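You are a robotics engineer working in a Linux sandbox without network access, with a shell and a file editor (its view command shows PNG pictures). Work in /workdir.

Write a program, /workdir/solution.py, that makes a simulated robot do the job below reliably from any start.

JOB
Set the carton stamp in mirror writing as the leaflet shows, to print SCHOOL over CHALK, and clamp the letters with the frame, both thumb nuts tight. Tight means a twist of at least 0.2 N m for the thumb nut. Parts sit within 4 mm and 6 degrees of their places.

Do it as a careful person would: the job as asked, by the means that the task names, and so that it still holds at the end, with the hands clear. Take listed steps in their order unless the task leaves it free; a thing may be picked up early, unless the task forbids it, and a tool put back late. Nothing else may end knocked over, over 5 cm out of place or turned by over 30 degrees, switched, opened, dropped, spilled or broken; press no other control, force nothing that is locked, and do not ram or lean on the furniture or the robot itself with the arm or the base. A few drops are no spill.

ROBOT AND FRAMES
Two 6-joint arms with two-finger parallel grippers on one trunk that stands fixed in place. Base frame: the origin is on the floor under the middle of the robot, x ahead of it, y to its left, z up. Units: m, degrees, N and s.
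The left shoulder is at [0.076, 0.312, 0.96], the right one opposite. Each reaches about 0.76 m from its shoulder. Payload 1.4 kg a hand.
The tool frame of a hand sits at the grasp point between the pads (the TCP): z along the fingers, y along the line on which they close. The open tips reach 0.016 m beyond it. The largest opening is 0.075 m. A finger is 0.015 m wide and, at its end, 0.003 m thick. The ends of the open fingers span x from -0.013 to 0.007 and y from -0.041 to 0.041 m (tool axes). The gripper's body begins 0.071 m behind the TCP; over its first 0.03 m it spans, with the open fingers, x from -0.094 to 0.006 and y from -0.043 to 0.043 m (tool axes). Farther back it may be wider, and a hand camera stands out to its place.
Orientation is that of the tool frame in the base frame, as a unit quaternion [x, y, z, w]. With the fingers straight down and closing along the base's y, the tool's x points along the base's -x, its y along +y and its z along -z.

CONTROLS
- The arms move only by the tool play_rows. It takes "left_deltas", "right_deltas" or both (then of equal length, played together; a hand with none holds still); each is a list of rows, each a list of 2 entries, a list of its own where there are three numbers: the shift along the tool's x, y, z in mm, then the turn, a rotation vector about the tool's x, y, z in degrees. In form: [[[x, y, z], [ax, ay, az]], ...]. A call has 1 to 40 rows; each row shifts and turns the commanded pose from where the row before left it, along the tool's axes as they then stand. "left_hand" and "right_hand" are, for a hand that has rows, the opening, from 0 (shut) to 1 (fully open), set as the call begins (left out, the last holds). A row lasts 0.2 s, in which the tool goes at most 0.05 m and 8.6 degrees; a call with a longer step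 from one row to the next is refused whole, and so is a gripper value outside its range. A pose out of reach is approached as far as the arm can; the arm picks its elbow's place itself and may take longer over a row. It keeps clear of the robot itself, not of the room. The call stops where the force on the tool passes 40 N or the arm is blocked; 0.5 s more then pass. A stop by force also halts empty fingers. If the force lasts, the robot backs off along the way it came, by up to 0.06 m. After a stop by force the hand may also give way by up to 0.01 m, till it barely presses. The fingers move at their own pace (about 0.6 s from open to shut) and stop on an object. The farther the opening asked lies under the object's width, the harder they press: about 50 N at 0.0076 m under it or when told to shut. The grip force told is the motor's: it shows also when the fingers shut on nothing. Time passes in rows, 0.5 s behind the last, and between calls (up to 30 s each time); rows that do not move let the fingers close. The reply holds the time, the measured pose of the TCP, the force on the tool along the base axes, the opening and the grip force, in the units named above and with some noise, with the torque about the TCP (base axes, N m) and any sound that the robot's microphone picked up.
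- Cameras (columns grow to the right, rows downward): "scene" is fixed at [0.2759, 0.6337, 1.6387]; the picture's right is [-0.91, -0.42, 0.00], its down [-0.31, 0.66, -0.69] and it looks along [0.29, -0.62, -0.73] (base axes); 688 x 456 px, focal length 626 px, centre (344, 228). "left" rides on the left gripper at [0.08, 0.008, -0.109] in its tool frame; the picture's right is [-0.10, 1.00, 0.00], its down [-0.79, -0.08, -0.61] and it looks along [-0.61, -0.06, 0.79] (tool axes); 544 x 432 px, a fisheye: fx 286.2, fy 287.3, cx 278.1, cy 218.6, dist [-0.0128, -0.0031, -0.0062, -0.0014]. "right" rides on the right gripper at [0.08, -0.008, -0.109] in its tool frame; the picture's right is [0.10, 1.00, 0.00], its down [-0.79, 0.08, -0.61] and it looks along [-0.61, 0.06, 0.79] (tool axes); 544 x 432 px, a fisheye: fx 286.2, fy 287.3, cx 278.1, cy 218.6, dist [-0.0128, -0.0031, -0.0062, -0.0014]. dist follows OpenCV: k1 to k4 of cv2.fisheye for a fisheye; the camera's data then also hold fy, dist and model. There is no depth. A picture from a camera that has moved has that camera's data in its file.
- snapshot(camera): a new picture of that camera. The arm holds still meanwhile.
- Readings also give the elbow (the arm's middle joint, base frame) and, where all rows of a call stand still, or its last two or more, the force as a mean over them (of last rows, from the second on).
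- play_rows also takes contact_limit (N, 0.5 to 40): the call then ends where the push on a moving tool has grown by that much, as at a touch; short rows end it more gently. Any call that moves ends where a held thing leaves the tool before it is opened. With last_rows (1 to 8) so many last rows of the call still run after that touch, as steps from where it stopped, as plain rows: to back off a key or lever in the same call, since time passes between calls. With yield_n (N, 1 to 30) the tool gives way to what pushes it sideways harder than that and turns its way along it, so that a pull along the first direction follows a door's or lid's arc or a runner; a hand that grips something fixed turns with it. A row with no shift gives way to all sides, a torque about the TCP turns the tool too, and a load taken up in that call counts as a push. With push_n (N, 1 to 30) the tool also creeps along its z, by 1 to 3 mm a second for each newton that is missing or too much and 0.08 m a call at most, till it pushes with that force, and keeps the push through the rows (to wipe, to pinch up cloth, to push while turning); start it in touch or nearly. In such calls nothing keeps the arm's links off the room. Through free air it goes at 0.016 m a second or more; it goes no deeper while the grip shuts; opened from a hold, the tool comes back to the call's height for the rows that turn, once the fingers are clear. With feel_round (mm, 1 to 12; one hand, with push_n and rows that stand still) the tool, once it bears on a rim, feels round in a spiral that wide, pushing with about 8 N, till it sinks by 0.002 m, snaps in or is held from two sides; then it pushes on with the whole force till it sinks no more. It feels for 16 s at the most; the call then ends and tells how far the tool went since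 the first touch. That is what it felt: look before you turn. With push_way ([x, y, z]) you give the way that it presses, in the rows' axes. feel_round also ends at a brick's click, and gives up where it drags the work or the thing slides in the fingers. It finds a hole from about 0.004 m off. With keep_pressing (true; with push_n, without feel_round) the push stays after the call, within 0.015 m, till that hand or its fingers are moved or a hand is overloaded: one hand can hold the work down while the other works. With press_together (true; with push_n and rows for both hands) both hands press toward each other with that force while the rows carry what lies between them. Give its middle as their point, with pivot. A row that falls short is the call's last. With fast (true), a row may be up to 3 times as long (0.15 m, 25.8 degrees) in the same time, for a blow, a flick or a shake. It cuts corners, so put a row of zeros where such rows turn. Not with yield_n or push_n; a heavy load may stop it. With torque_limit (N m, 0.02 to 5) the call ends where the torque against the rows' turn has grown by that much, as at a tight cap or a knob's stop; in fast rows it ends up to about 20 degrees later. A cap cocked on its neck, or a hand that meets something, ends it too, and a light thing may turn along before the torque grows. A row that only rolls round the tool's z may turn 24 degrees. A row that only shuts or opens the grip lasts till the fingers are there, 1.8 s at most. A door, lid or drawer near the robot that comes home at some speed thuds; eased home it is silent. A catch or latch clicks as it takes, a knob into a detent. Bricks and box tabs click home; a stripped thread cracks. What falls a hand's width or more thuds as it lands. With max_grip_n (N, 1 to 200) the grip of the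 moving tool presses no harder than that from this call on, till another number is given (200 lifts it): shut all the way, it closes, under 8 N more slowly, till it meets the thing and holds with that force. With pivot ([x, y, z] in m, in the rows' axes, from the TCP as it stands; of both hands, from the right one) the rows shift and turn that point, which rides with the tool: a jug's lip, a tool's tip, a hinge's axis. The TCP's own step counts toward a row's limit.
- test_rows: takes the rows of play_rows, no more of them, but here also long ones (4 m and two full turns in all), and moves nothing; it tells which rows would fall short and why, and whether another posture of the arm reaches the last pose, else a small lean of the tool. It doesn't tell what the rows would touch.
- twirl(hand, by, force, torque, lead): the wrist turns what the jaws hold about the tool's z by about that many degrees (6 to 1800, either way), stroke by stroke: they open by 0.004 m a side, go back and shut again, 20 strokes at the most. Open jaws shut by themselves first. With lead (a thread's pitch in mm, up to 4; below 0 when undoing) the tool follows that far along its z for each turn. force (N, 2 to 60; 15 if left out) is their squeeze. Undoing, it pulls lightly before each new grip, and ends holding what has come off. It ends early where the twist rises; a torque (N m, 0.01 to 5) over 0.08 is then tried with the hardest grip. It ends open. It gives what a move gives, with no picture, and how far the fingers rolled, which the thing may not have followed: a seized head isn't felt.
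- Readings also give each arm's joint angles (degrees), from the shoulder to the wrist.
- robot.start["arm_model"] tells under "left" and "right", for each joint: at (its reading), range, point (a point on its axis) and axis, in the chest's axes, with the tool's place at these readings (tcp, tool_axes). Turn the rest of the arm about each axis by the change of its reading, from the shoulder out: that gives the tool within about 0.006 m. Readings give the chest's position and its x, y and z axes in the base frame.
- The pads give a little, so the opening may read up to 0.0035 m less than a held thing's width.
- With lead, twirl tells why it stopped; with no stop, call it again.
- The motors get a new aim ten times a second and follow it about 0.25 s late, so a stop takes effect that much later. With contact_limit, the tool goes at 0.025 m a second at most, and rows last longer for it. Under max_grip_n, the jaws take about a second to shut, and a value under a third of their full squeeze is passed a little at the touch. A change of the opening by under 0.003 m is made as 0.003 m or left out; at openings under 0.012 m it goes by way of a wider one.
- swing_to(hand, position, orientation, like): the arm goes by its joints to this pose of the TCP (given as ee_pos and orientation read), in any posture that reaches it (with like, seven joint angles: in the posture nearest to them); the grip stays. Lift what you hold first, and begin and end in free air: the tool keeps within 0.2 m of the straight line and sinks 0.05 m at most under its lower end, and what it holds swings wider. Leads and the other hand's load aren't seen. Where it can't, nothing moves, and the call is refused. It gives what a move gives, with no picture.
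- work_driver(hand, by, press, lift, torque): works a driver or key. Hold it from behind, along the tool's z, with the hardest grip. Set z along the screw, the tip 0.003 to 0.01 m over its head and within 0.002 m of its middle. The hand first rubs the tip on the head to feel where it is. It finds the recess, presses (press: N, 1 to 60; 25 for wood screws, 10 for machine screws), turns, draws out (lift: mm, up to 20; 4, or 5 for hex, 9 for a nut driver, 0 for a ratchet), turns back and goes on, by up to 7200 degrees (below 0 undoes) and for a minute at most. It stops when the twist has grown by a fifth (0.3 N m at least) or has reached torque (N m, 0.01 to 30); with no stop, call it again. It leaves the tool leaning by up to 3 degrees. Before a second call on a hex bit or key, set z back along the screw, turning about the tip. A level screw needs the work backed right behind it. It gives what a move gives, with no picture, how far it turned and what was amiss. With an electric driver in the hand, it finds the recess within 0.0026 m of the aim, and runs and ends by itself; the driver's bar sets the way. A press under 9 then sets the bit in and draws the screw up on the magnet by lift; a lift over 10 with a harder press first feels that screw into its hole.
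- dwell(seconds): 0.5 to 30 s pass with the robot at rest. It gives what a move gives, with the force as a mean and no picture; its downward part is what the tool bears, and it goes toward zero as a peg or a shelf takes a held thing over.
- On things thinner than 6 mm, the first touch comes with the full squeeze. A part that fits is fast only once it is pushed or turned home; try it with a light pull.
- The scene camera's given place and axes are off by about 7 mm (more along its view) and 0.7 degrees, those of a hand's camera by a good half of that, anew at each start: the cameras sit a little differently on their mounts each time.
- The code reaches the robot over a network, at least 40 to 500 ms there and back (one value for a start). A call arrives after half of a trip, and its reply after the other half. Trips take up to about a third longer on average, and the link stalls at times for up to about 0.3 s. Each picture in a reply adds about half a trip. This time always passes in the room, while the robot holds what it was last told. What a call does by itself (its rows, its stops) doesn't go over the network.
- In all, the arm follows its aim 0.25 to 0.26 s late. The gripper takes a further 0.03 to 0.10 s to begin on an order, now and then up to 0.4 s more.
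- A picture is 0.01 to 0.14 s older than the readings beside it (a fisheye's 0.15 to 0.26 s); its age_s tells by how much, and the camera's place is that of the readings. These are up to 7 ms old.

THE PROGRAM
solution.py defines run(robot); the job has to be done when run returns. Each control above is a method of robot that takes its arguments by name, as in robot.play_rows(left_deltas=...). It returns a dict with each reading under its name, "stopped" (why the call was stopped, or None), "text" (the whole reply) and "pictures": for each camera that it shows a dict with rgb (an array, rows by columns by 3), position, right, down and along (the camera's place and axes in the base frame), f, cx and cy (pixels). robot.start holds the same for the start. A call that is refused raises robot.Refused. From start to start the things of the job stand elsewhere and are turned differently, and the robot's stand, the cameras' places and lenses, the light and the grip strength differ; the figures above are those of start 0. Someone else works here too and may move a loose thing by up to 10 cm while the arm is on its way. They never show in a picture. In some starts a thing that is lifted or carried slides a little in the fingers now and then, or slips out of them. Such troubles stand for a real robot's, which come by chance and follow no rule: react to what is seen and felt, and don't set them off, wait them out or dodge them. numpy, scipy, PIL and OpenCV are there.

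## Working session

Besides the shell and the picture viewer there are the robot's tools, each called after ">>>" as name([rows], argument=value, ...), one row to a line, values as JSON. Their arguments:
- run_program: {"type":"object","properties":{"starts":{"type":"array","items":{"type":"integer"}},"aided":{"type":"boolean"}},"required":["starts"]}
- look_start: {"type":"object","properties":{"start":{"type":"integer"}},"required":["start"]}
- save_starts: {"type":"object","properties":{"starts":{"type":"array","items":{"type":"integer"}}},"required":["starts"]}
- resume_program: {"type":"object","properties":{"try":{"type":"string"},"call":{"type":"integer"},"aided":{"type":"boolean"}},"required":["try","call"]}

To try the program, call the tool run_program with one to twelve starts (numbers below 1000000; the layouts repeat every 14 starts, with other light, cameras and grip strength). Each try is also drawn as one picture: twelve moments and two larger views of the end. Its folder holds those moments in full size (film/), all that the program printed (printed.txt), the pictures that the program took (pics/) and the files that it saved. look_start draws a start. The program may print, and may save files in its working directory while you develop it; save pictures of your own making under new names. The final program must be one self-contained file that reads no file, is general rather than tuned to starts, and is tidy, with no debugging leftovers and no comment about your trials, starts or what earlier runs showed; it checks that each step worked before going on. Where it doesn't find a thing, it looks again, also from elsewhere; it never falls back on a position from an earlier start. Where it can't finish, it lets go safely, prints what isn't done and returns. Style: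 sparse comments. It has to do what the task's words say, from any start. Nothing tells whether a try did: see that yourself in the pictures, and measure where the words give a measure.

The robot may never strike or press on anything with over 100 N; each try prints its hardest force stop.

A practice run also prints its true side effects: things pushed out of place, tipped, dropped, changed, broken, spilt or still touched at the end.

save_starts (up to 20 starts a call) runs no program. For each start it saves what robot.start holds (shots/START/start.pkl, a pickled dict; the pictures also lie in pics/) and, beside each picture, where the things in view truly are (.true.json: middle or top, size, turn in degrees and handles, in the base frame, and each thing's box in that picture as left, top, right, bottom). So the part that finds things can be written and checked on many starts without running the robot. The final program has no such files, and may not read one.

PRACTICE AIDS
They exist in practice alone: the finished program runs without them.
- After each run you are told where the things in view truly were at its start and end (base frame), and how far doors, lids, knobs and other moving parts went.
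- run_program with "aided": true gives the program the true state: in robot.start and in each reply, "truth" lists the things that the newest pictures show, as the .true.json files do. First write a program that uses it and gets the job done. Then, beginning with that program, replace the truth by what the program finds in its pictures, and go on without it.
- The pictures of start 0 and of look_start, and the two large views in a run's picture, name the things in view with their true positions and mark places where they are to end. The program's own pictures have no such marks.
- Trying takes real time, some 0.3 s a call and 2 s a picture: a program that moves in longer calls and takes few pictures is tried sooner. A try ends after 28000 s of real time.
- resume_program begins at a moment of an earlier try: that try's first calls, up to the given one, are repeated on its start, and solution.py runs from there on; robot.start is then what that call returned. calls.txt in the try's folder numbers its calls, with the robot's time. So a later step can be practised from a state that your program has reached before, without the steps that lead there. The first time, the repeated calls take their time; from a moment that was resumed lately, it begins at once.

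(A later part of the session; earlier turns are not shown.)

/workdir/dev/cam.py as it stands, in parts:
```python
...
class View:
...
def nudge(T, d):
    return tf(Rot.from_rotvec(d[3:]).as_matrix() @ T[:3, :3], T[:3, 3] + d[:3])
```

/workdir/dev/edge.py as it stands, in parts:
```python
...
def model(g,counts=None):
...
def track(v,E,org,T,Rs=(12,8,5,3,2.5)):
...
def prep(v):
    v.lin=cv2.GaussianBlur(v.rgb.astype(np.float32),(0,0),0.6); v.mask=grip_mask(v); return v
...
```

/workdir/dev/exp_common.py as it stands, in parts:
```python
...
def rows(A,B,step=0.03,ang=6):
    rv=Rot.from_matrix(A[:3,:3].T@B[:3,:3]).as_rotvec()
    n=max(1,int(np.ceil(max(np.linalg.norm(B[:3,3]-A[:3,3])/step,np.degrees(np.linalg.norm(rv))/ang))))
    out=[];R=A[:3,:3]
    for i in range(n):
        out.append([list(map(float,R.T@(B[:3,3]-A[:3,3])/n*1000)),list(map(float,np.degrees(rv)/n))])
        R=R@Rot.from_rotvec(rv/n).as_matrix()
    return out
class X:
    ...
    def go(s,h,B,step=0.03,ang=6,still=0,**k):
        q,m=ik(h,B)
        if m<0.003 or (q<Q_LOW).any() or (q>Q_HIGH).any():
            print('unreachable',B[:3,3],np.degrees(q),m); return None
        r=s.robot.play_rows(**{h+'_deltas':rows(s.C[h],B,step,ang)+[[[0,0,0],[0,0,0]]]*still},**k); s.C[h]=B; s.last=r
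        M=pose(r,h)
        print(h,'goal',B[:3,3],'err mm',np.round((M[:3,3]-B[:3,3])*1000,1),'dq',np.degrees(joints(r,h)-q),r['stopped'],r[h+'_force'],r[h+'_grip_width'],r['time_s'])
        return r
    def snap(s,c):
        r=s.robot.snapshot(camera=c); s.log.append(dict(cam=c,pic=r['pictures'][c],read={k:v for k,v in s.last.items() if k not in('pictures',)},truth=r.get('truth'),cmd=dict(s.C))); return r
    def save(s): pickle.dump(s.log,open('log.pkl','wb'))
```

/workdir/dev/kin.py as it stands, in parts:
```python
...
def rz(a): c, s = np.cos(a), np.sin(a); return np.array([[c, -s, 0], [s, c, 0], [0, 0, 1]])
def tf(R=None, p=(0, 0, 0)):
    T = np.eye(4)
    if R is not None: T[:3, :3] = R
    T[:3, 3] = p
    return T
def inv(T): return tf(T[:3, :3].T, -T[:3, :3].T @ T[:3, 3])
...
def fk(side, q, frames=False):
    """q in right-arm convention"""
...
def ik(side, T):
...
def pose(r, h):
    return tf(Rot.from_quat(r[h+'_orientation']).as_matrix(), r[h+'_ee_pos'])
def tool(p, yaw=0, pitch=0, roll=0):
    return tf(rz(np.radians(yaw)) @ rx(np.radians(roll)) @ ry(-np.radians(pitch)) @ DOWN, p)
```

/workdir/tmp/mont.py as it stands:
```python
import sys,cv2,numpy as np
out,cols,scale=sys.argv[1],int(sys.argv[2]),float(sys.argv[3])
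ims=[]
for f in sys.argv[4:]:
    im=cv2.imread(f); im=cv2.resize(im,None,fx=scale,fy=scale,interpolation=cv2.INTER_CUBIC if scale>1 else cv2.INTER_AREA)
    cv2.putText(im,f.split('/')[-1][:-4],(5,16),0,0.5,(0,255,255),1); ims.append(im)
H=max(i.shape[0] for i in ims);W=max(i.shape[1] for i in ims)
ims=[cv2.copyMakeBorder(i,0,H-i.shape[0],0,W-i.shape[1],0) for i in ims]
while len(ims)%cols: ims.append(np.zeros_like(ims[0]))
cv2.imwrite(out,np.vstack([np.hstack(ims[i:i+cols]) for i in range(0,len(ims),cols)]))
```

>>> run_program(starts=[10], aided=true)

```text
start 10: the program ran to its end; ended at 139 s after 203 calls; force stops 0; side effects: none; picture: runs/006_start10/film.png
truly, at the start (base frame, m): letter s block middle [0.513, -0.248, 0.766], turned 98.0 degrees; letter c block middle [0.54, 0.148, 0.766], turned -9.0 degrees; letter h block middle [0.598, -0.142, 0.766], turned -78.0 degrees; letter o block middle [0.477, 0.359, 0.755], turned -74.0 degrees; letter o block middle [0.565, -0.268, 0.766], turned 7.0 degrees; letter l block middle [0.451, 0.275, 0.766], turned -78.0 degrees; letter c block middle [0.585, 0.191, 0.766], turned -123.0 degrees; letter h block middle [0.594, -0.02, 0.766], turned -157.0 degrees; letter a block middle [0.43, -0.366, 0.766], turned -12.0 degrees; letter l block middle [0.376, 0.215, 0.766], turned 152.0 degrees; letter k block middle [0.461, 0.173, 0.766], turned 50.0 degrees; blank block middle [0.416, 0.375, 0.753], turned 71.0 degrees; clamp frame middle [0.37, -0.02, 0.771], turned -90.0 degrees; thumb nut middle [0.589, 0.277, 0.758], turned -93.0 degrees; thumb nut middle [0.526, -0.362, 0.758], turned 46.0 degrees; letter e block middle [0.44, -0.26, 0.766], turned -90.0 degrees
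truly, at the end (base frame, m): letter s block middle [0.513, -0.248, 0.766], turned 98.0 degrees; letter c block middle [0.54, 0.148, 0.766], turned -9.0 degrees; letter h block middle [0.598, -0.142, 0.766], turned -78.0 degrees; letter o block middle [0.477, 0.359, 0.755], turned -74.0 degrees; letter o block middle [0.565, -0.268, 0.766], turned 7.0 degrees; letter l block middle [0.451, 0.275, 0.766], turned -78.0 degrees; letter c block middle [0.585, 0.191, 0.766], turned -123.0 degrees; letter h block middle [0.594, -0.02, 0.766], turned -157.0 degrees; letter a block middle [0.43, -0.366, 0.766], turned -12.0 degrees; letter l block middle [0.376, 0.215, 0.766], turned 152.0 degrees; letter k block middle [0.461, 0.173, 0.766], turned 50.0 degrees; blank block middle [0.416, 0.375, 0.753], turned 71.0 degrees; clamp frame middle [0.37, -0.02, 0.771], turned -90.0 degrees; thumb nut middle [0.589, 0.277, 0.758], turned -93.0 degrees; thumb nut middle [0.526, -0.362, 0.758], turned 46.0 degrees; carton stamp mount middle [0.505, -0.02, 0.787], turned -90.0 degrees
.04  -0.052] None [0.7, 0.6, -1.1] 0.075 110.0
right goal [ 0.506 -0.04   0.86 ] err mm [-0.3 -1.3 -2. ] dq [-0.091  0.466 -0.45   0.553 -0.04  -0.052] None [-3.8, -1.1, 0.0] 0.075 111.0
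right goal [ 0.505 -0.04   0.86 ] err mm [ 0.7 -0.8 -2. ] dq [-0.091  0.466 -0.35   0.153 -0.04  -0.352] None [2.9, 1.9, 0.9] 0.075 111.9
right goal [ 0.505 -0.04   0.86 ] err mm [ 0.1  0.1 -2.6] dq [ 0.009  0.466 -0.25   0.153 -0.04  -0.352] None [1.4, 1.5, 0.0] 0.075 112.9
right goal [ 0.505 -0.04   0.86 ] err mm [ 0.2  0.1 -2.6] dq [ 0.009  0.466 -0.25   0.153 -0.04  -0.452] None [0.5, -0.5, -0.8] 0.075 113.9
right goal [ 0.504 -0.04   0.86 ] err mm [ 0.3  0.1 -2.6] dq [ 0.009  0.466 -0.25   0.153 -0.04  -0.552] None [0.8, -0.5, -0.1] 0.075 114.8
right goal [ 0.504 -0.04   0.86 ] err mm [ 0.1  0.1 -2.5] dq [ 0.009  0.466 -0.25   0.153 -0.04  -0.352] None [0.6, 0.5, 0.5] 0.075 115.8
right goal [ 0.505 -0.04   0.86 ] err mm [ 0.1 -0.5 -2.5] dq [-0.091  0.466 -0.25   0.153 -0.04   0.048] None [1.3, 0.9, -0.3] 0.075 116.8
right goal [ 0.405 -0.22   0.95 ] err mm [ 2.4  2.1 -3.1] dq [ 0.153  0.856 -0.442 -0.248 -0.162 -0.063] None [5.2, 1.5, 1.0] 0.075 120.5
right goal [ 0.36 -0.06  0.98] err mm [3.4 0.8 1. ] dq [-0.102 -0.697  0.629 -1.432  0.2   -0.302] None [-4.8, -3.8, -3.2] 0.075 122.3
left goal [0.34 0.09 0.96] err mm [-0.2  1.6  0.1] dq [ 0.177 -0.093  0.025  0.199 -0.138 -0.012] None [-2.0, 0.9, -0.3] 0.075 126.4
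right goal [ 0.36 -0.06  0.98] err mm [4.  1.9 1.9] dq [-0.002 -0.697  0.429 -1.432  0.2   -0.002] None [-2.7, -1.1, -1.8] 0.0225 127.8
left goal [0.34 0.09 0.96] err mm [-0.2  1.6  0.1] dq [ 0.177 -0.093  0.025  0.199 -0.138 -0.012] None [-2.2, 1.0, -0.8] 0.075 128.9
right goal [ 0.36 -0.06  0.98] err mm [ 6.9  4.3 -5.9] dq [-1.931  3.572 -4.447 -0.225  0.    19.069] None [4.2, 2.9, 0.9] 0.0225 132.3
left goal [0.34 0.09 0.96] err mm [-0.2  1.6  0.1] dq [ 0.177 -0.093  0.025  0.199 -0.138 -0.012] None [-2.8, 1.5, -1.1] 0.075 133.4
right goal [ 0.36 -0.06  0.98] err mm [ 6.1  4.4 -6.6] dq [-1.831  3.472 -4.247 -0.225  0.    18.669] None [2.8, 2.9, 0.8] 0.075 134.6
left goal [0.34 0.09 0.96] err mm [-0.2  1.6  0.1] dq [ 0.177 -0.093  0.025  0.199 -0.138 -0.012] None [-0.9, 1.7, 0.3] 0.075 135.8
right goal [ 0.36 -0.06  0.98] err mm [ 9.8  8.9 -0.4] dq [-1.91  -0.556  0.463 -3.307 -0.2   17.99 ] None [2.6, 0.8, 0.5] 0.0221 138.1
left goal [0.34 0.09 0.96] err mm [-0.2  1.6  0.1] dq [ 0.177 -0.093  0.025  0.199 -0.138 -0.012] None [-3.3, 1.0, -0.9] 0.075 139.2
```

```bash
cd /workdir/dev; cat > an3.py <<'E'
from edge import *
import pickle,re
np.set_printoptions(precision=2,suppress=True,linewidth=170)
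G=dict(hx=135.,hy=0,zr=802,Lx=51.2,Ly=70,x1=9.2,x2=43,ly=62,ys=102,ph=13,zp=802,f1=12,f2=40,fl=62,fL=72,fe=20)
E=model(G); org=np.array([370,-20.])
log=pickle.load(open('../runs/006_start10/log.pkl','rb'))
L=[l for l in log if l['cam']=='right']
X0=inv(pose(L[0]['read'],'right'))@View(L[0]['pic']).T0
D=None
print([t for t in log[0]['truth'] if 'block' not in t['name']])
for j,k in zip((0,1,3,4),range(4)):
  rowsx=[]
  for l in L[18*k:18*k+18]:
    v=prep(View(l['pic']))
    if D is None:
        best=None
        for s in range(20):
            rng=np.random.default_rng(s)
            T,r,ok=track(v,E,org,nudge(v.T0,rng.normal(size=6)*[.005,.005,.005,.03,.03,.03]))
            sc=(abs(r)<0.8).sum()
            if best is None or sc>best[0]: best=(sc,T)
        D=inv(v.T0)@best[1]
    T,r,ok=track(v,E,org,v.T0@D)
    qc=ik('right',l['cmd']['right'])[0]; qr=ik('right',v.T0@inv(X0))[0]; qt=ik('right',T@inv(D)@inv(X0))[0]
    rowsx.append((np.degrees(qc[j]),np.degrees(qr[j]),np.degrees(qt[j]),*((T@inv(D)@inv(X0)-v.T0@inv(X0))[:3,3]*1000),*np.degrees(qt-qr)))
  a=np.array(rowsx); a[:,:3]-=a[9,0]; print('joint',j); print(a)
E
python3 an3.py; cd ..; grep -A18 -E "joint (2|5)" runs/006_start10/printed.txt | sed 's/.*dq//' | cut -c1-50; P=runs/006_start10/pics; python3 tmp/mont.py tmp/a.png 3 1.2 $(ls $P/*left.png | tail -5) $(ls $P/*scene.png | tail -3|head -1)
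```

```text
[{'name': 'clamp frame', 'centre': [0.37, -0.02, 0.771], 'size': [0.236, 0.104, 0.008], 'yaw': -90.0, 'tilt': 0, 'foot_top_z': [0.767, 0.775]}, {'name': 'thumb nut', 'centre': [0.589, 0.277, 0.758], 'size': [0.026, 0.026, 0.015], 'yaw': -93.0, 'tilt': 0, 'foot_top_z': [0.751, 0.766]}, {'name': 'thumb nut', 'centre': [0.526, -0.362, 0.758], 'size': [0.026, 0.026, 0.015], 'yaw': 46.0, 'tilt': 0, 'foot_top_z': [0.751, 0.766]}, {'name': 'carton stamp mount', 'centre': [0.505, -0.02, 0.787], 'size': [0.236, 0.104, 0.071], 'yaw': -90.0, 'tilt': 0, 'foot_top_z': [0.751, 0.822]}]
joint 0
[[ 2.    1.9   1.89  0.09  0.03 -0.08 -0.02  0.07 -0.11  0.07 -0.05 -0.06]
 [ 2.2   2.01  1.9   0.53 -0.47  0.24 -0.11  0.17 -0.37  0.28 -0.11 -0.07]
 [ 2.4   2.25  2.13  0.81 -0.32  0.05 -0.13  0.37 -0.69  0.48 -0.18 -0.13]
 [ 2.2   2.18  2.13  0.35  0.14  0.01 -0.05  0.32 -0.59  0.42 -0.15 -0.12]
 [ 2.    2.14  2.12  0.11  0.47 -0.26 -0.02  0.35 -0.58  0.42 -0.21 -0.17]
 [ 1.6   1.91  2.11 -0.82  2.07 -0.11  0.21  0.29 -0.51  0.32 -0.11 -0.01]
 [ 1.2   1.43  1.62 -0.3   1.92  0.45  0.19  0.49 -1.03  0.71 -0.04 -0.12]
 [ 0.8   1.    1.18 -0.19  2.03  0.61  0.18  0.5  -1.08  0.75 -0.11 -0.22]
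 [ 0.4   0.52  0.76 -0.91  2.47 -0.21  0.24  0.24 -0.39  0.22 -0.17 -0.13]
 [ 0.    0.22  0.41 -0.54  2.19  0.32  0.19  0.29 -0.59  0.38 -0.18 -0.18]
 [-0.4  -0.09  0.14 -0.41  2.47  0.58  0.23  0.43 -0.93  0.62 -0.13 -0.17]
 [-0.8  -0.65 -0.42 -0.24  2.4   0.67  0.23  0.52 -1.12  0.76 -0.09 -0.14]
 [-0.4  -0.38 -0.42  0.89  0.38  0.63 -0.04  0.5  -1.07  0.73 -0.12 -0.19]
 [ 0.   -0.07 -0.17  1.1  -0.08  0.69 -0.1   0.56 -1.2   0.84 -0.12 -0.15]
 [ 0.4   0.28  0.18  0.7  -0.22  0.46 -0.11  0.32 -0.69  0.5  -0.17 -0.16]
 [ 0.8   0.6   0.49  0.87 -0.14  0.49 -0.11  0.43 -0.91  0.65 -0.18 -0.2 ]
 [ 1.2   1.02  0.93  0.79 -0.06  0.5  -0.08  0.41 -0.87  0.62 -0.13 -0.14]
 [ 0.    0.21  0.52 -0.66  3.31 -0.07  0.31  0.43 -0.77  0.38 -0.18 -0.09]]
joint 1
[[-2.   -1.12 -0.61 -0.49  2.74 -0.34  0.26  0.51 -0.87  0.49 -0.13 -0.08]
 [-2.2  -1.08 -0.61 -0.79  2.35 -0.5   0.21  0.47 -0.75  0.5  -0.19 -0.13]
 [-2.4  -1.79 -1.3   1.15  3.98  0.13  0.28  0.49 -0.85 -0.01 -0.15 -0.03]
 [-2.2  -1.81 -1.32 -0.59  2.5  -0.38  0.23  0.49 -0.82  0.51 -0.14 -0.14]
 [-2.   -1.79 -1.43 -0.63  2.34 -0.41  0.21  0.37 -0.57  0.32 -0.18 -0.09]
 [-1.6  -1.75 -1.01 -0.38  2.6  -0.44  0.18  0.75 -1.28  0.84 -0.32 -0.21]
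 [-1.2  -1.71 -1.51 -0.73  2.23  0.21  0.23  0.2  -0.42  0.26 -0.1  -0.13]
 [-0.8  -1.29 -0.84 -0.66  2.48  0.63  0.23  0.45 -0.97  0.68 -0.16 -0.09]
 [-0.4  -1.37 -0.87  0.04  2.07  0.75  0.18  0.5  -1.1   0.72 -0.08 -0.16]
 [ 0.   -0.87 -0.5  -0.55  2.68  0.62  0.25  0.36 -0.8   0.5  -0.14 -0.06]
 [ 0.4  -0.04  0.3  -1.72  1.26  1.17  0.16  0.34 -0.94  1.06 -0.16 -0.07]
 [ 0.8   0.51  0.92 -1.85  1.37  1.04  0.18  0.42 -1.05  1.16 -0.16 -0.09]
 [ 0.4   0.52  0.86 -0.55  2.09  0.43  0.19  0.34 -0.72  0.5  -0.16 -0.09]
 [ 0.    0.4   0.92 -0.31  2.12  0.2   0.19  0.52 -1.02  0.69 -0.13 -0.14]
 [-0.4   0.37  0.97 -0.43  2.16  0.36  0.2   0.6  -1.21  0.87 -0.14 -0.12]
 [-0.8   0.17  0.56 -0.62  2.36 -0.11  0.21  0.39 -0.69  0.43 -0.19 -0.12]
 [-1.2   0.23  0.5  -0.93  2.12 -0.21  0.2   0.28 -0.46  0.32 -0.19 -0.12]
 [ 0.    0.17  0.61 -0.18  1.81  0.43  0.14  0.44 -0.92  0.62 -0.17 -0.16]]
joint 3
[[ 2.    2.05  2.38 -0.26  1.87  0.72  0.16  0.22 -0.56  0.33 -0.12  0.02]
 [ 2.2   1.81  2.48  0.18  1.81  0.61  0.13  0.5  -1.06  0.67 -0.13 -0.07]
 [ 2.4   2.45  2.64 -0.44  2.07  0.7   0.21  0.14 -0.4   0.19 -0.06  0.09]
 [ 2.2   2.45  3.06 -0.12  1.99  0.97  0.19  0.39 -0.94  0.61 -0.05  0.01]
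 [ 2.    1.81  2.22 -0.38  2.48  0.71  0.25  0.31 -0.72  0.41 -0.06  0.04]
 [ 1.6   1.79  2.56  0.06  2.35  0.75  0.18  0.58 -1.23  0.78 -0.17 -0.07]
 [ 1.2   1.27  1.84 -1.55  1.56  0.16  0.21  0.25 -0.51  0.57 -0.08  0.  ]
 [ 0.8   1.18  1.64 -0.39  1.98  0.77  0.17  0.27 -0.67  0.45 -0.16 -0.1 ]
 [ 0.4   0.64  1.04 -0.16  1.52  0.43  0.11  0.28 -0.61  0.4  -0.18 -0.18]
 [ 0.    0.51  1.08 -0.26  1.    0.5   0.05  0.32 -0.7   0.57 -0.2  -0.19]
 [-0.4   0.09  0.65 -0.44  1.51  0.41  0.13  0.35 -0.75  0.57 -0.15 -0.13]
 [-0.8  -0.43 -0.03 -0.49  1.51 -0.02  0.09  0.3  -0.55  0.4  -0.27 -0.2 ]
 [-0.4  -0.51  0.05  0.4   1.75  0.23  0.07  0.51 -0.98  0.56 -0.29 -0.2 ]
 [ 0.    0.21  0.74 -0.15  1.42  0.66  0.11  0.33 -0.76  0.53 -0.12 -0.03]
 [ 0.4   0.31  1.08 -0.07  1.71  0.81  0.14  0.48 -1.09  0.78 -0.12 -0.15]
 [ 0.8   0.31  1.23  0.21  1.56  0.68  0.1   0.62 -1.31  0.92 -0.16 -0.16]
 [ 1.2   1.12  1.69 -0.05  1.53  0.62  0.11  0.37 -0.83  0.56 -0.14 -0.09]
 [ 0.    0.64  1.27 -0.66  0.64  0.42  0.05  0.29 -0.65  0.64 -0.17 -0.13]]
joint 4
[[ 2.    1.44  1.25 -0.19  1.52  0.73  0.1   0.37 -0.86  0.65 -0.19 -0.24]
 [ 2.2   1.43  1.24 -0.71  1.92  0.05  0.17  0.3  -0.56  0.42 -0.19 -0.21]
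 [ 2.4   1.72  1.55 -0.07  1.65  0.38  0.12  0.43 -0.88  0.61 -0.17 -0.24]
 [ 2.2   1.71  1.56 -0.2   1.5   0.45  0.12  0.47 -0.99  0.73 -0.15 -0.2 ]
 [ 2.    1.71  1.57 -0.19  1.49  0.44  0.12  0.48 -1.01  0.75 -0.15 -0.19]
 [ 1.6   1.65  1.52 -0.02  1.52  0.1   0.12  0.52 -1.01  0.71 -0.14 -0.26]
 [ 1.2   1.35  1.23 -0.22  1.78  0.29  0.16  0.47 -0.95  0.67 -0.11 -0.2 ]
 [ 0.8   1.06  0.94 -0.04  1.14  0.23  0.08  0.51 -1.01  0.76 -0.12 -0.23]
 [ 0.4   0.69  0.65  0.1   1.6   0.22  0.15  0.61 -1.2   0.84 -0.04 -0.22]
 [ 0.    0.29  0.19 -0.03  1.23  0.16  0.1   0.51 -1.    0.74 -0.1  -0.21]
 [-0.4  -0.08 -0.17 -0.41  1.7   0.43  0.16  0.3  -0.65  0.46 -0.08 -0.08]
 [-0.8  -0.41 -0.61 -0.46  1.84  0.14  0.14  0.25 -0.48  0.3  -0.2  -0.13]
 [-0.4  -0.41 -0.51 -0.41  2.24  0.22  0.22  0.56 -1.1   0.77 -0.09 -0.16]
 [ 0.   -0.39 -0.57 -0.53  2.28  0.    0.2   0.51 -0.95  0.65 -0.18 -0.1 ]
 [ 0.4  -0.06 -0.21 -0.28  1.59  0.5   0.13  0.4  -0.85  0.62 -0.15 -0.11]
 [ 0.8   0.15 -0.05 -0.68  2.05  0.59  0.18  0.34 -0.76  0.57 -0.19 -0.12]
 [ 1.2   0.37  0.19 -0.58  2.14  0.39  0.18  0.41 -0.85  0.61 -0.19 -0.13]
 [ 0.   -0.02 -0.2  -0.14  1.85  0.5   0.14  0.61 -1.25  0.9  -0.18 -0.16]]
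joint 2
 [ 0.009  0.366 -0.25   0.053 -0.14  -0.152] None 
 [ 0.009  0.366 -0.25  -0.047 -0.14  -0.152] None 
 [-0.091  0.366  0.25  -0.247 -0.14  -0.152] None 
 [ 0.009  0.366  0.35  -0.047 -0.14  -0.152] None 
 [ 0.009  0.366 -0.75   0.653 -0.14  -0.152] None 
 [ 0.009  0.366 -0.55   0.653 -0.14  -0.152] None 
 [ 0.009  0.366 -0.45   0.153 -0.14  -0.152] None 
 [ 0.009  0.366 -0.25   0.353 -0.14  -0.152] None 
 [ 0.009  0.266 -0.35   0.253 -0.14  -0.152] None 
 [ 0.009  0.366 -0.15   0.453 -0.14  -0.152] None 
 [ 0.009  0.366 -0.35   0.553 -0.04  -0.152] None 
 [-0.091  0.366 -0.45   0.553 -0.14  -0.252] None 
 [ 0.009  0.366 -0.85   0.653 -0.14  -0.252] None 
 [ 0.109  0.366 -0.45   0.453 -0.04  -0.152] None 
 [ 0.009  0.366 -0.85   0.453 -0.14  -0.152] None 
 [ 0.009  0.366 -0.85   0.353 -0.14  -0.152] None 
 [ 0.009  0.366 -0.75   0.253 -0.14  -0.152] None 
 [ 0.009  0.366 -0.05   0.153 -0.04  -0.152] None 
--
joint 5
 [-0.091  0.466 -0.25   0.153  0.06  -0.552] None 
 [-0.191  0.466 -0.75   0.653 -0.04  -0.352] None 
 [-0.091  0.466 -0.65   0.653 -0.04  -0.552] None 
 [-0.091  0.466 -0.65   0.653 -0.04  -0.352] None 
 [-0.091  0.466 -0.45   0.153 -0.04  -0.152] None 
 [-0.091  0.366  0.05  -0.147 -0.04  -0.152] None 
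 [-0.091  0.466  0.05   0.053 -0.04  -0.052] None 
 [ 0.009  0.466 -0.05   0.253 -0.04   0.048] None 
 [-0.091  0.466 -0.25   0.353 -0.04   0.048] None 
 [-0.091  0.466 -0.25   0.353 -0.04   0.048] None 
 [-0.091  0.466 -0.25   0.353 -0.04  -0.052] None 
 [-0.091  0.466 -0.45   0.553 -0.04  -0.052] None 
 [-0.091  0.466 -0.35   0.153 -0.04  -0.352] None 
 [ 0.009  0.466 -0.25   0.153 -0.04  -0.352] None 
 [ 0.009  0.466 -0.25   0.153 -0.04  -0.452] None 
 [ 0.009  0.466 -0.25   0.153 -0.04  -0.552] None 
 [ 0.009  0.466 -0.25   0.153 -0.04  -0.352] None 
 [-0.091  0.466 -0.25   0.153 -0.04   0.048] None 
```

View /workdir/tmp/a.png

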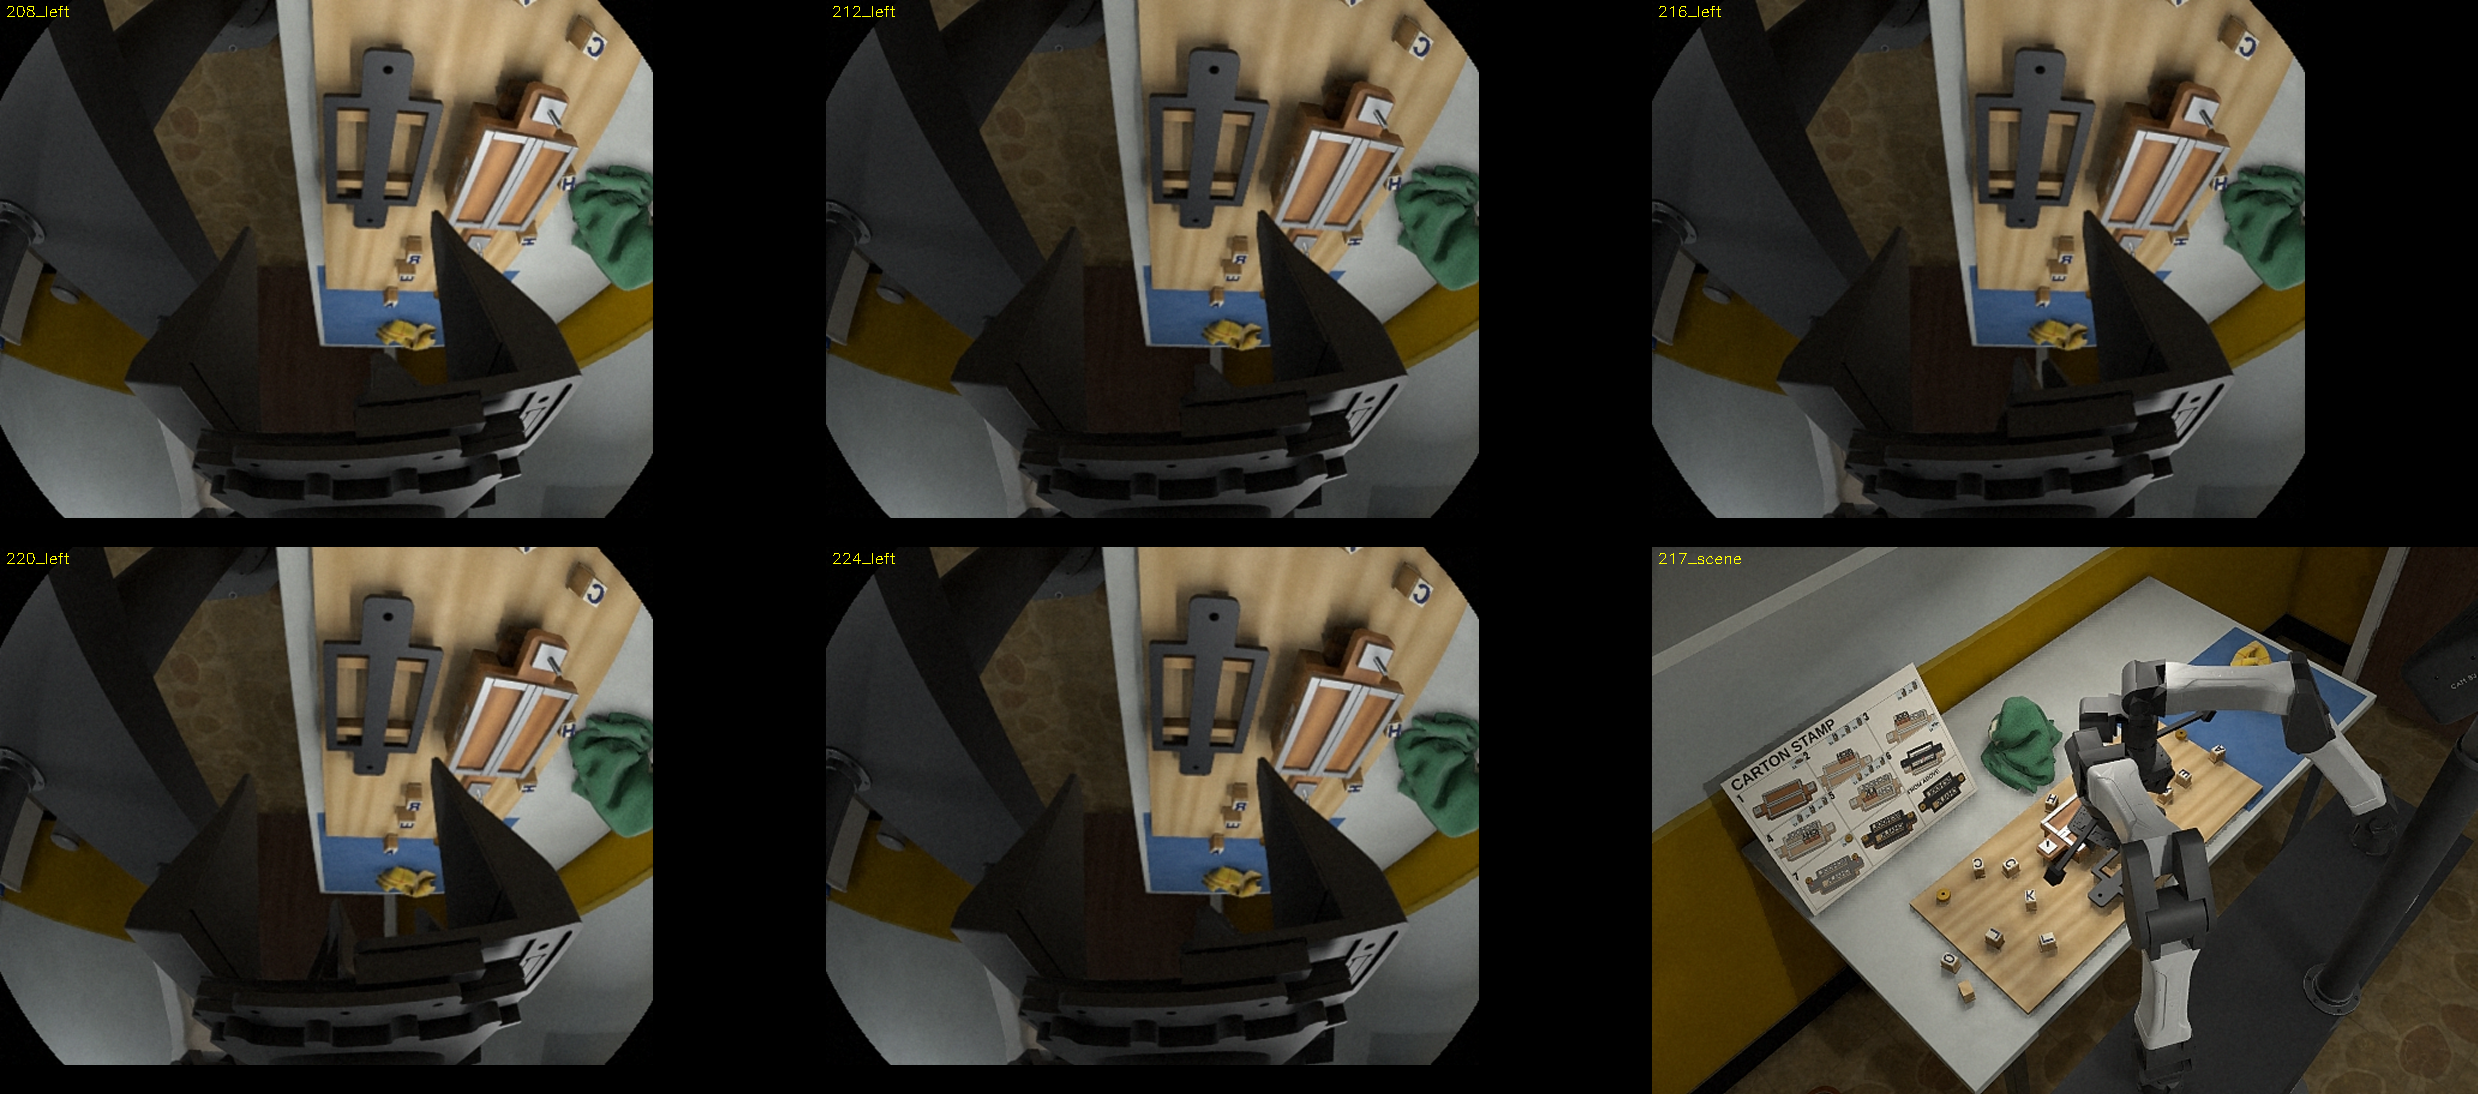

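```bash
cd /workdir; cat > dev/e4.py <<'E'
def seq(x,h,poses,**k):
    out=[];C=x.C[h]
    for B in poses: out+=rows(C,B,0.05,8.5); C=B
    r=x.robot.play_rows(**{h+'_deltas':out},**k); x.C[h]=C; x.last=r; return r
def run(robot):
    x=X(robot)
    H=np.array([0.555,-0.17,0])
    h='right'
    x.go(h,tool(H+[-0.1,-0.2,0.95],0,10))
    B=tool(H+[0,-0.02,0.87],90,25)
    x.go(h,B,still=1); q0=ik(h,B)[0]
    rng=np.random.default_rng(0)
    f=np.radians([0.4,-1.2,1.2,-0.8,0.6,0.6])
    for amp,n,rep in [(0,1,1),(1.5,8,1),(2.5,10,1),(4,12,1),(1.5,6,2),(2.2,8,2)]:
        E=[]
        for i in range(8):
            d=rng.normal(size=3); d*=0.012/np.linalg.norm(d)
            seq(x,h,[tf(B[:3,:3],B[:3,3]+d)])
            P=[B]
            for k in range(n):
                P+=[fk(h,q0+f*amp*(1-k/n)*(-1)**k)]*rep
            r=seq(x,h,P+[B,B])
            M=pose(r,h); E.append(np.r_[(M-B)[:3,3]*1000,np.degrees(ik(h,M)[0]-q0)])
        print('DITHER',amp,n,rep,'mean',np.mean(E,0),'std',np.std(E,0))
    x.go(h,tool(H+[-0.1,-0.2,0.95],0,10))
    x.go('left',tool([0.40,0.10,1.0],-60,0),left_hand=1.0,still=2)
    for yaw,pitch,roll,o in [(50,70,0,1.0),(50,70,0,0.3),(50,70,0,0.0),(50,70,85,0.0),(50,70,85,0.6),(50,70,-85,0.6)]:
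        T=tool([0.42,0.06,0.88],yaw,pitch)@tf(rz(np.radians(roll)))
        r=x.go('right',T,right_hand=o,still=3)
        if r: print([l for l in r['text'].split('\n') if 'short' in l or 'clear' in l])
        x.snap('left'); x.snap('right')
    x.save()
E
cat dev/kin.py dev/exp_common.py dev/e4.py > solution.py
```

```text
(no output)
```

>>> run_program(starts=[2])

```text
start 2: the program ran to its end; ended at 237 s after 117 calls; force stops 0; side effects: none; picture: runs/007_start2/film.png
truly, at the start (base frame, m): letter s block middle [0.567, -0.39, 0.766], turned -153.0 degrees; letter c block middle [0.442, 0.204, 0.75], turned 105.0 degrees; letter h block middle [0.434, -0.407, 0.766], turned 179.0 degrees; letter o block middle [0.514, 0.065, 0.766], turned -37.0 degrees; letter o block middle [0.42, -0.35, 0.766], turned -90.0 degrees; letter l block middle [0.581, 0.068, 0.766], turned 25.0 degrees; letter c block middle [0.417, 0.234, 0.755], turned 2.0 degrees; letter h block middle [0.623, -0.382, 0.766], turned -91.0 degrees; letter a block middle [0.527, -0.467, 0.766], turned 179.0 degrees; letter l block middle [0.656, 0.04, 0.766], turned 39.0 degrees; letter k block middle [0.489, 0.175, 0.766], turned -72.0 degrees; blank block middle [0.604, 0.159, 0.764], turned 135.0 degrees; clamp frame middle [0.42, -0.17, 0.771], turned -90.0 degrees; thumb nut middle [0.545, 0.157, 0.758], turned 100.0 degrees; thumb nut middle [0.474, -0.467, 0.758], turned 128.0 degrees; letter e block middle [0.49, -0.41, 0.766], turned -90.0 degrees
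truly, at the end (base frame, m): letter s block middle [0.567, -0.39, 0.766], turned -153.0 degrees; letter c block middle [0.442, 0.204, 0.75], turned 105.0 degrees; letter h block middle [0.434, -0.407, 0.766], turned 179.0 degrees; letter o block middle [0.514, 0.065, 0.766], turned -37.0 degrees; letter o block middle [0.42, -0.35, 0.766], turned -90.0 degrees; letter l block middle [0.581, 0.068, 0.766], turned 25.0 degrees; letter c block middle [0.417, 0.234, 0.755], turned 2.0 degrees; letter h block middle [0.623, -0.382, 0.766], turned -91.0 degrees; letter a block middle [0.527, -0.467, 0.766], turned 179.0 degrees; letter l block middle [0.656, 0.04, 0.766], turned 39.0 degrees; letter k block middle [0.489, 0.175, 0.766], turned -72.0 degrees; blank block middle [0.604, 0.159, 0.764], turned 135.0 degrees; clamp frame middle [0.42, -0.17, 0.771], turned -90.0 degrees; thumb nut middle [0.545, 0.157, 0.758], turned 100.0 degrees; thumb nut middle [0.474, -0.467, 0.758], turned 128.0 degrees; carton stamp mount middle [0.555, -0.17, 0.787], turned -90.0 degrees
right goal [ 0.455 -0.37   0.95 ] err mm [-2.7 -1.5  0.8] dq [-0.199 -0.432  0.473  0.119 -0.023 -0.543] None [-6.9, 1.0, -2.8] 0.0751 2.4
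right goal [ 0.555 -0.19   0.87 ] err mm [ 0.6 -3.   4. ] dq [-0.235 -0.752  0.441 -0.155  0.362  0.339] None [-5.9, -0.3, -1.1] 0.0751 6.5
DITHER 0 1 1 mean [-0.5   -1.725 -3.8   -0.072  0.562 -0.252  0.218  0.33  -0.106] std [2.394 1.973 8.374 0.221 1.131 0.583 0.419 0.013 0.175]
DITHER 1.5 8 1 mean [-0.175 -0.412 -0.575 -0.055  0.314 -0.469  0.409 -0.043 -0.13 ] std [0.632 0.974 1.78  0.118 0.376 0.474 0.296 0.087 0.14 ]
DITHER 2.5 10 1 mean [ 0.675  0.8   -1.45   0.073  1.21  -1.977  1.199 -0.014  0.01 ] std [1.035 0.711 3.52  0.075 0.476 0.88  0.626 0.088 0.157]
DITHER 4 12 1 mean [ 1.137  1.237 -0.512  0.142  1.544 -2.838  1.734  0.076  0.064] std [0.814 0.648 1.264 0.079 0.309 0.468 0.287 0.076 0.126]
DITHER 1.5 6 2 mean [ 0.375  2.037 -1.     0.228  1.484 -2.609  1.647  0.032  0.237] std [1.146 0.671 2.603 0.071 0.257 0.829 0.503 0.074 0.119]
DITHER 2.2 8 2 mean [ 0.762  2.587  0.75   0.283  1.733 -3.483  2.266  0.029  0.066] std [1.504 0.683 3.742 0.057 0.584 1.168 0.608 0.071 0.137]
right goal [ 0.455 -0.37   0.95 ] err mm [ 2.   5.  -5.4] dq [ 0.801  2.068 -1.927  1.519  0.077  0.257] None [0.9, 0.1, -1.0] 0.0751 211.4
unreachable [0.4 0.1 1. ] [-33.335  41.506  43.141  95.353  90.     26.665] 0.016865719087061082
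right goal [0.42 0.06 0.88] err mm [-0.8 -0.4  1. ] dq [-0.087 -0.662 -0.537  2.164 -0.405  0.275] None [-1.6, -1.9, 1.4] 0.0751 215.7
[]
right goal [0.42 0.06 0.88] err mm [0.5 0.2 2.1] dq [-0.187 -0.462 -0.637  1.664 -0.405  0.275] None [-1.7, -0.8, 0.5] 0.0224 218.6
[]
right goal [0.42 0.06 0.88] err mm [0.2 0.4 2.1] dq [-0.087 -0.462 -0.637  1.664 -0.405  0.275] None [-1.2, -1.6, 1.1] 0.0 220.9
[]
right goal [0.42 0.06 0.88] err mm [1.7 3.8 4.5] dq [ 0.259 -0.55  -1.123  1.807  0.095 -0.105] None [-0.5, 1.2, 1.8] 0.0 225.9
[]
right goal [0.42 0.06 0.88] err mm [1.5 3.7 3.7] dq [ 0.259 -0.35  -1.123  1.607  0.095 -0.105] None [0.4, -0.3, 0.4] 0.0449 228.2
[]
right goal [0.42 0.06 0.88] err mm [2.6 2.4 5.7] dq [-0.312 -1.015 -1.021  2.237 -0.617  0.63 ] None [0.3, 0.0, 2.2] 0.0449 235.9
[]
```

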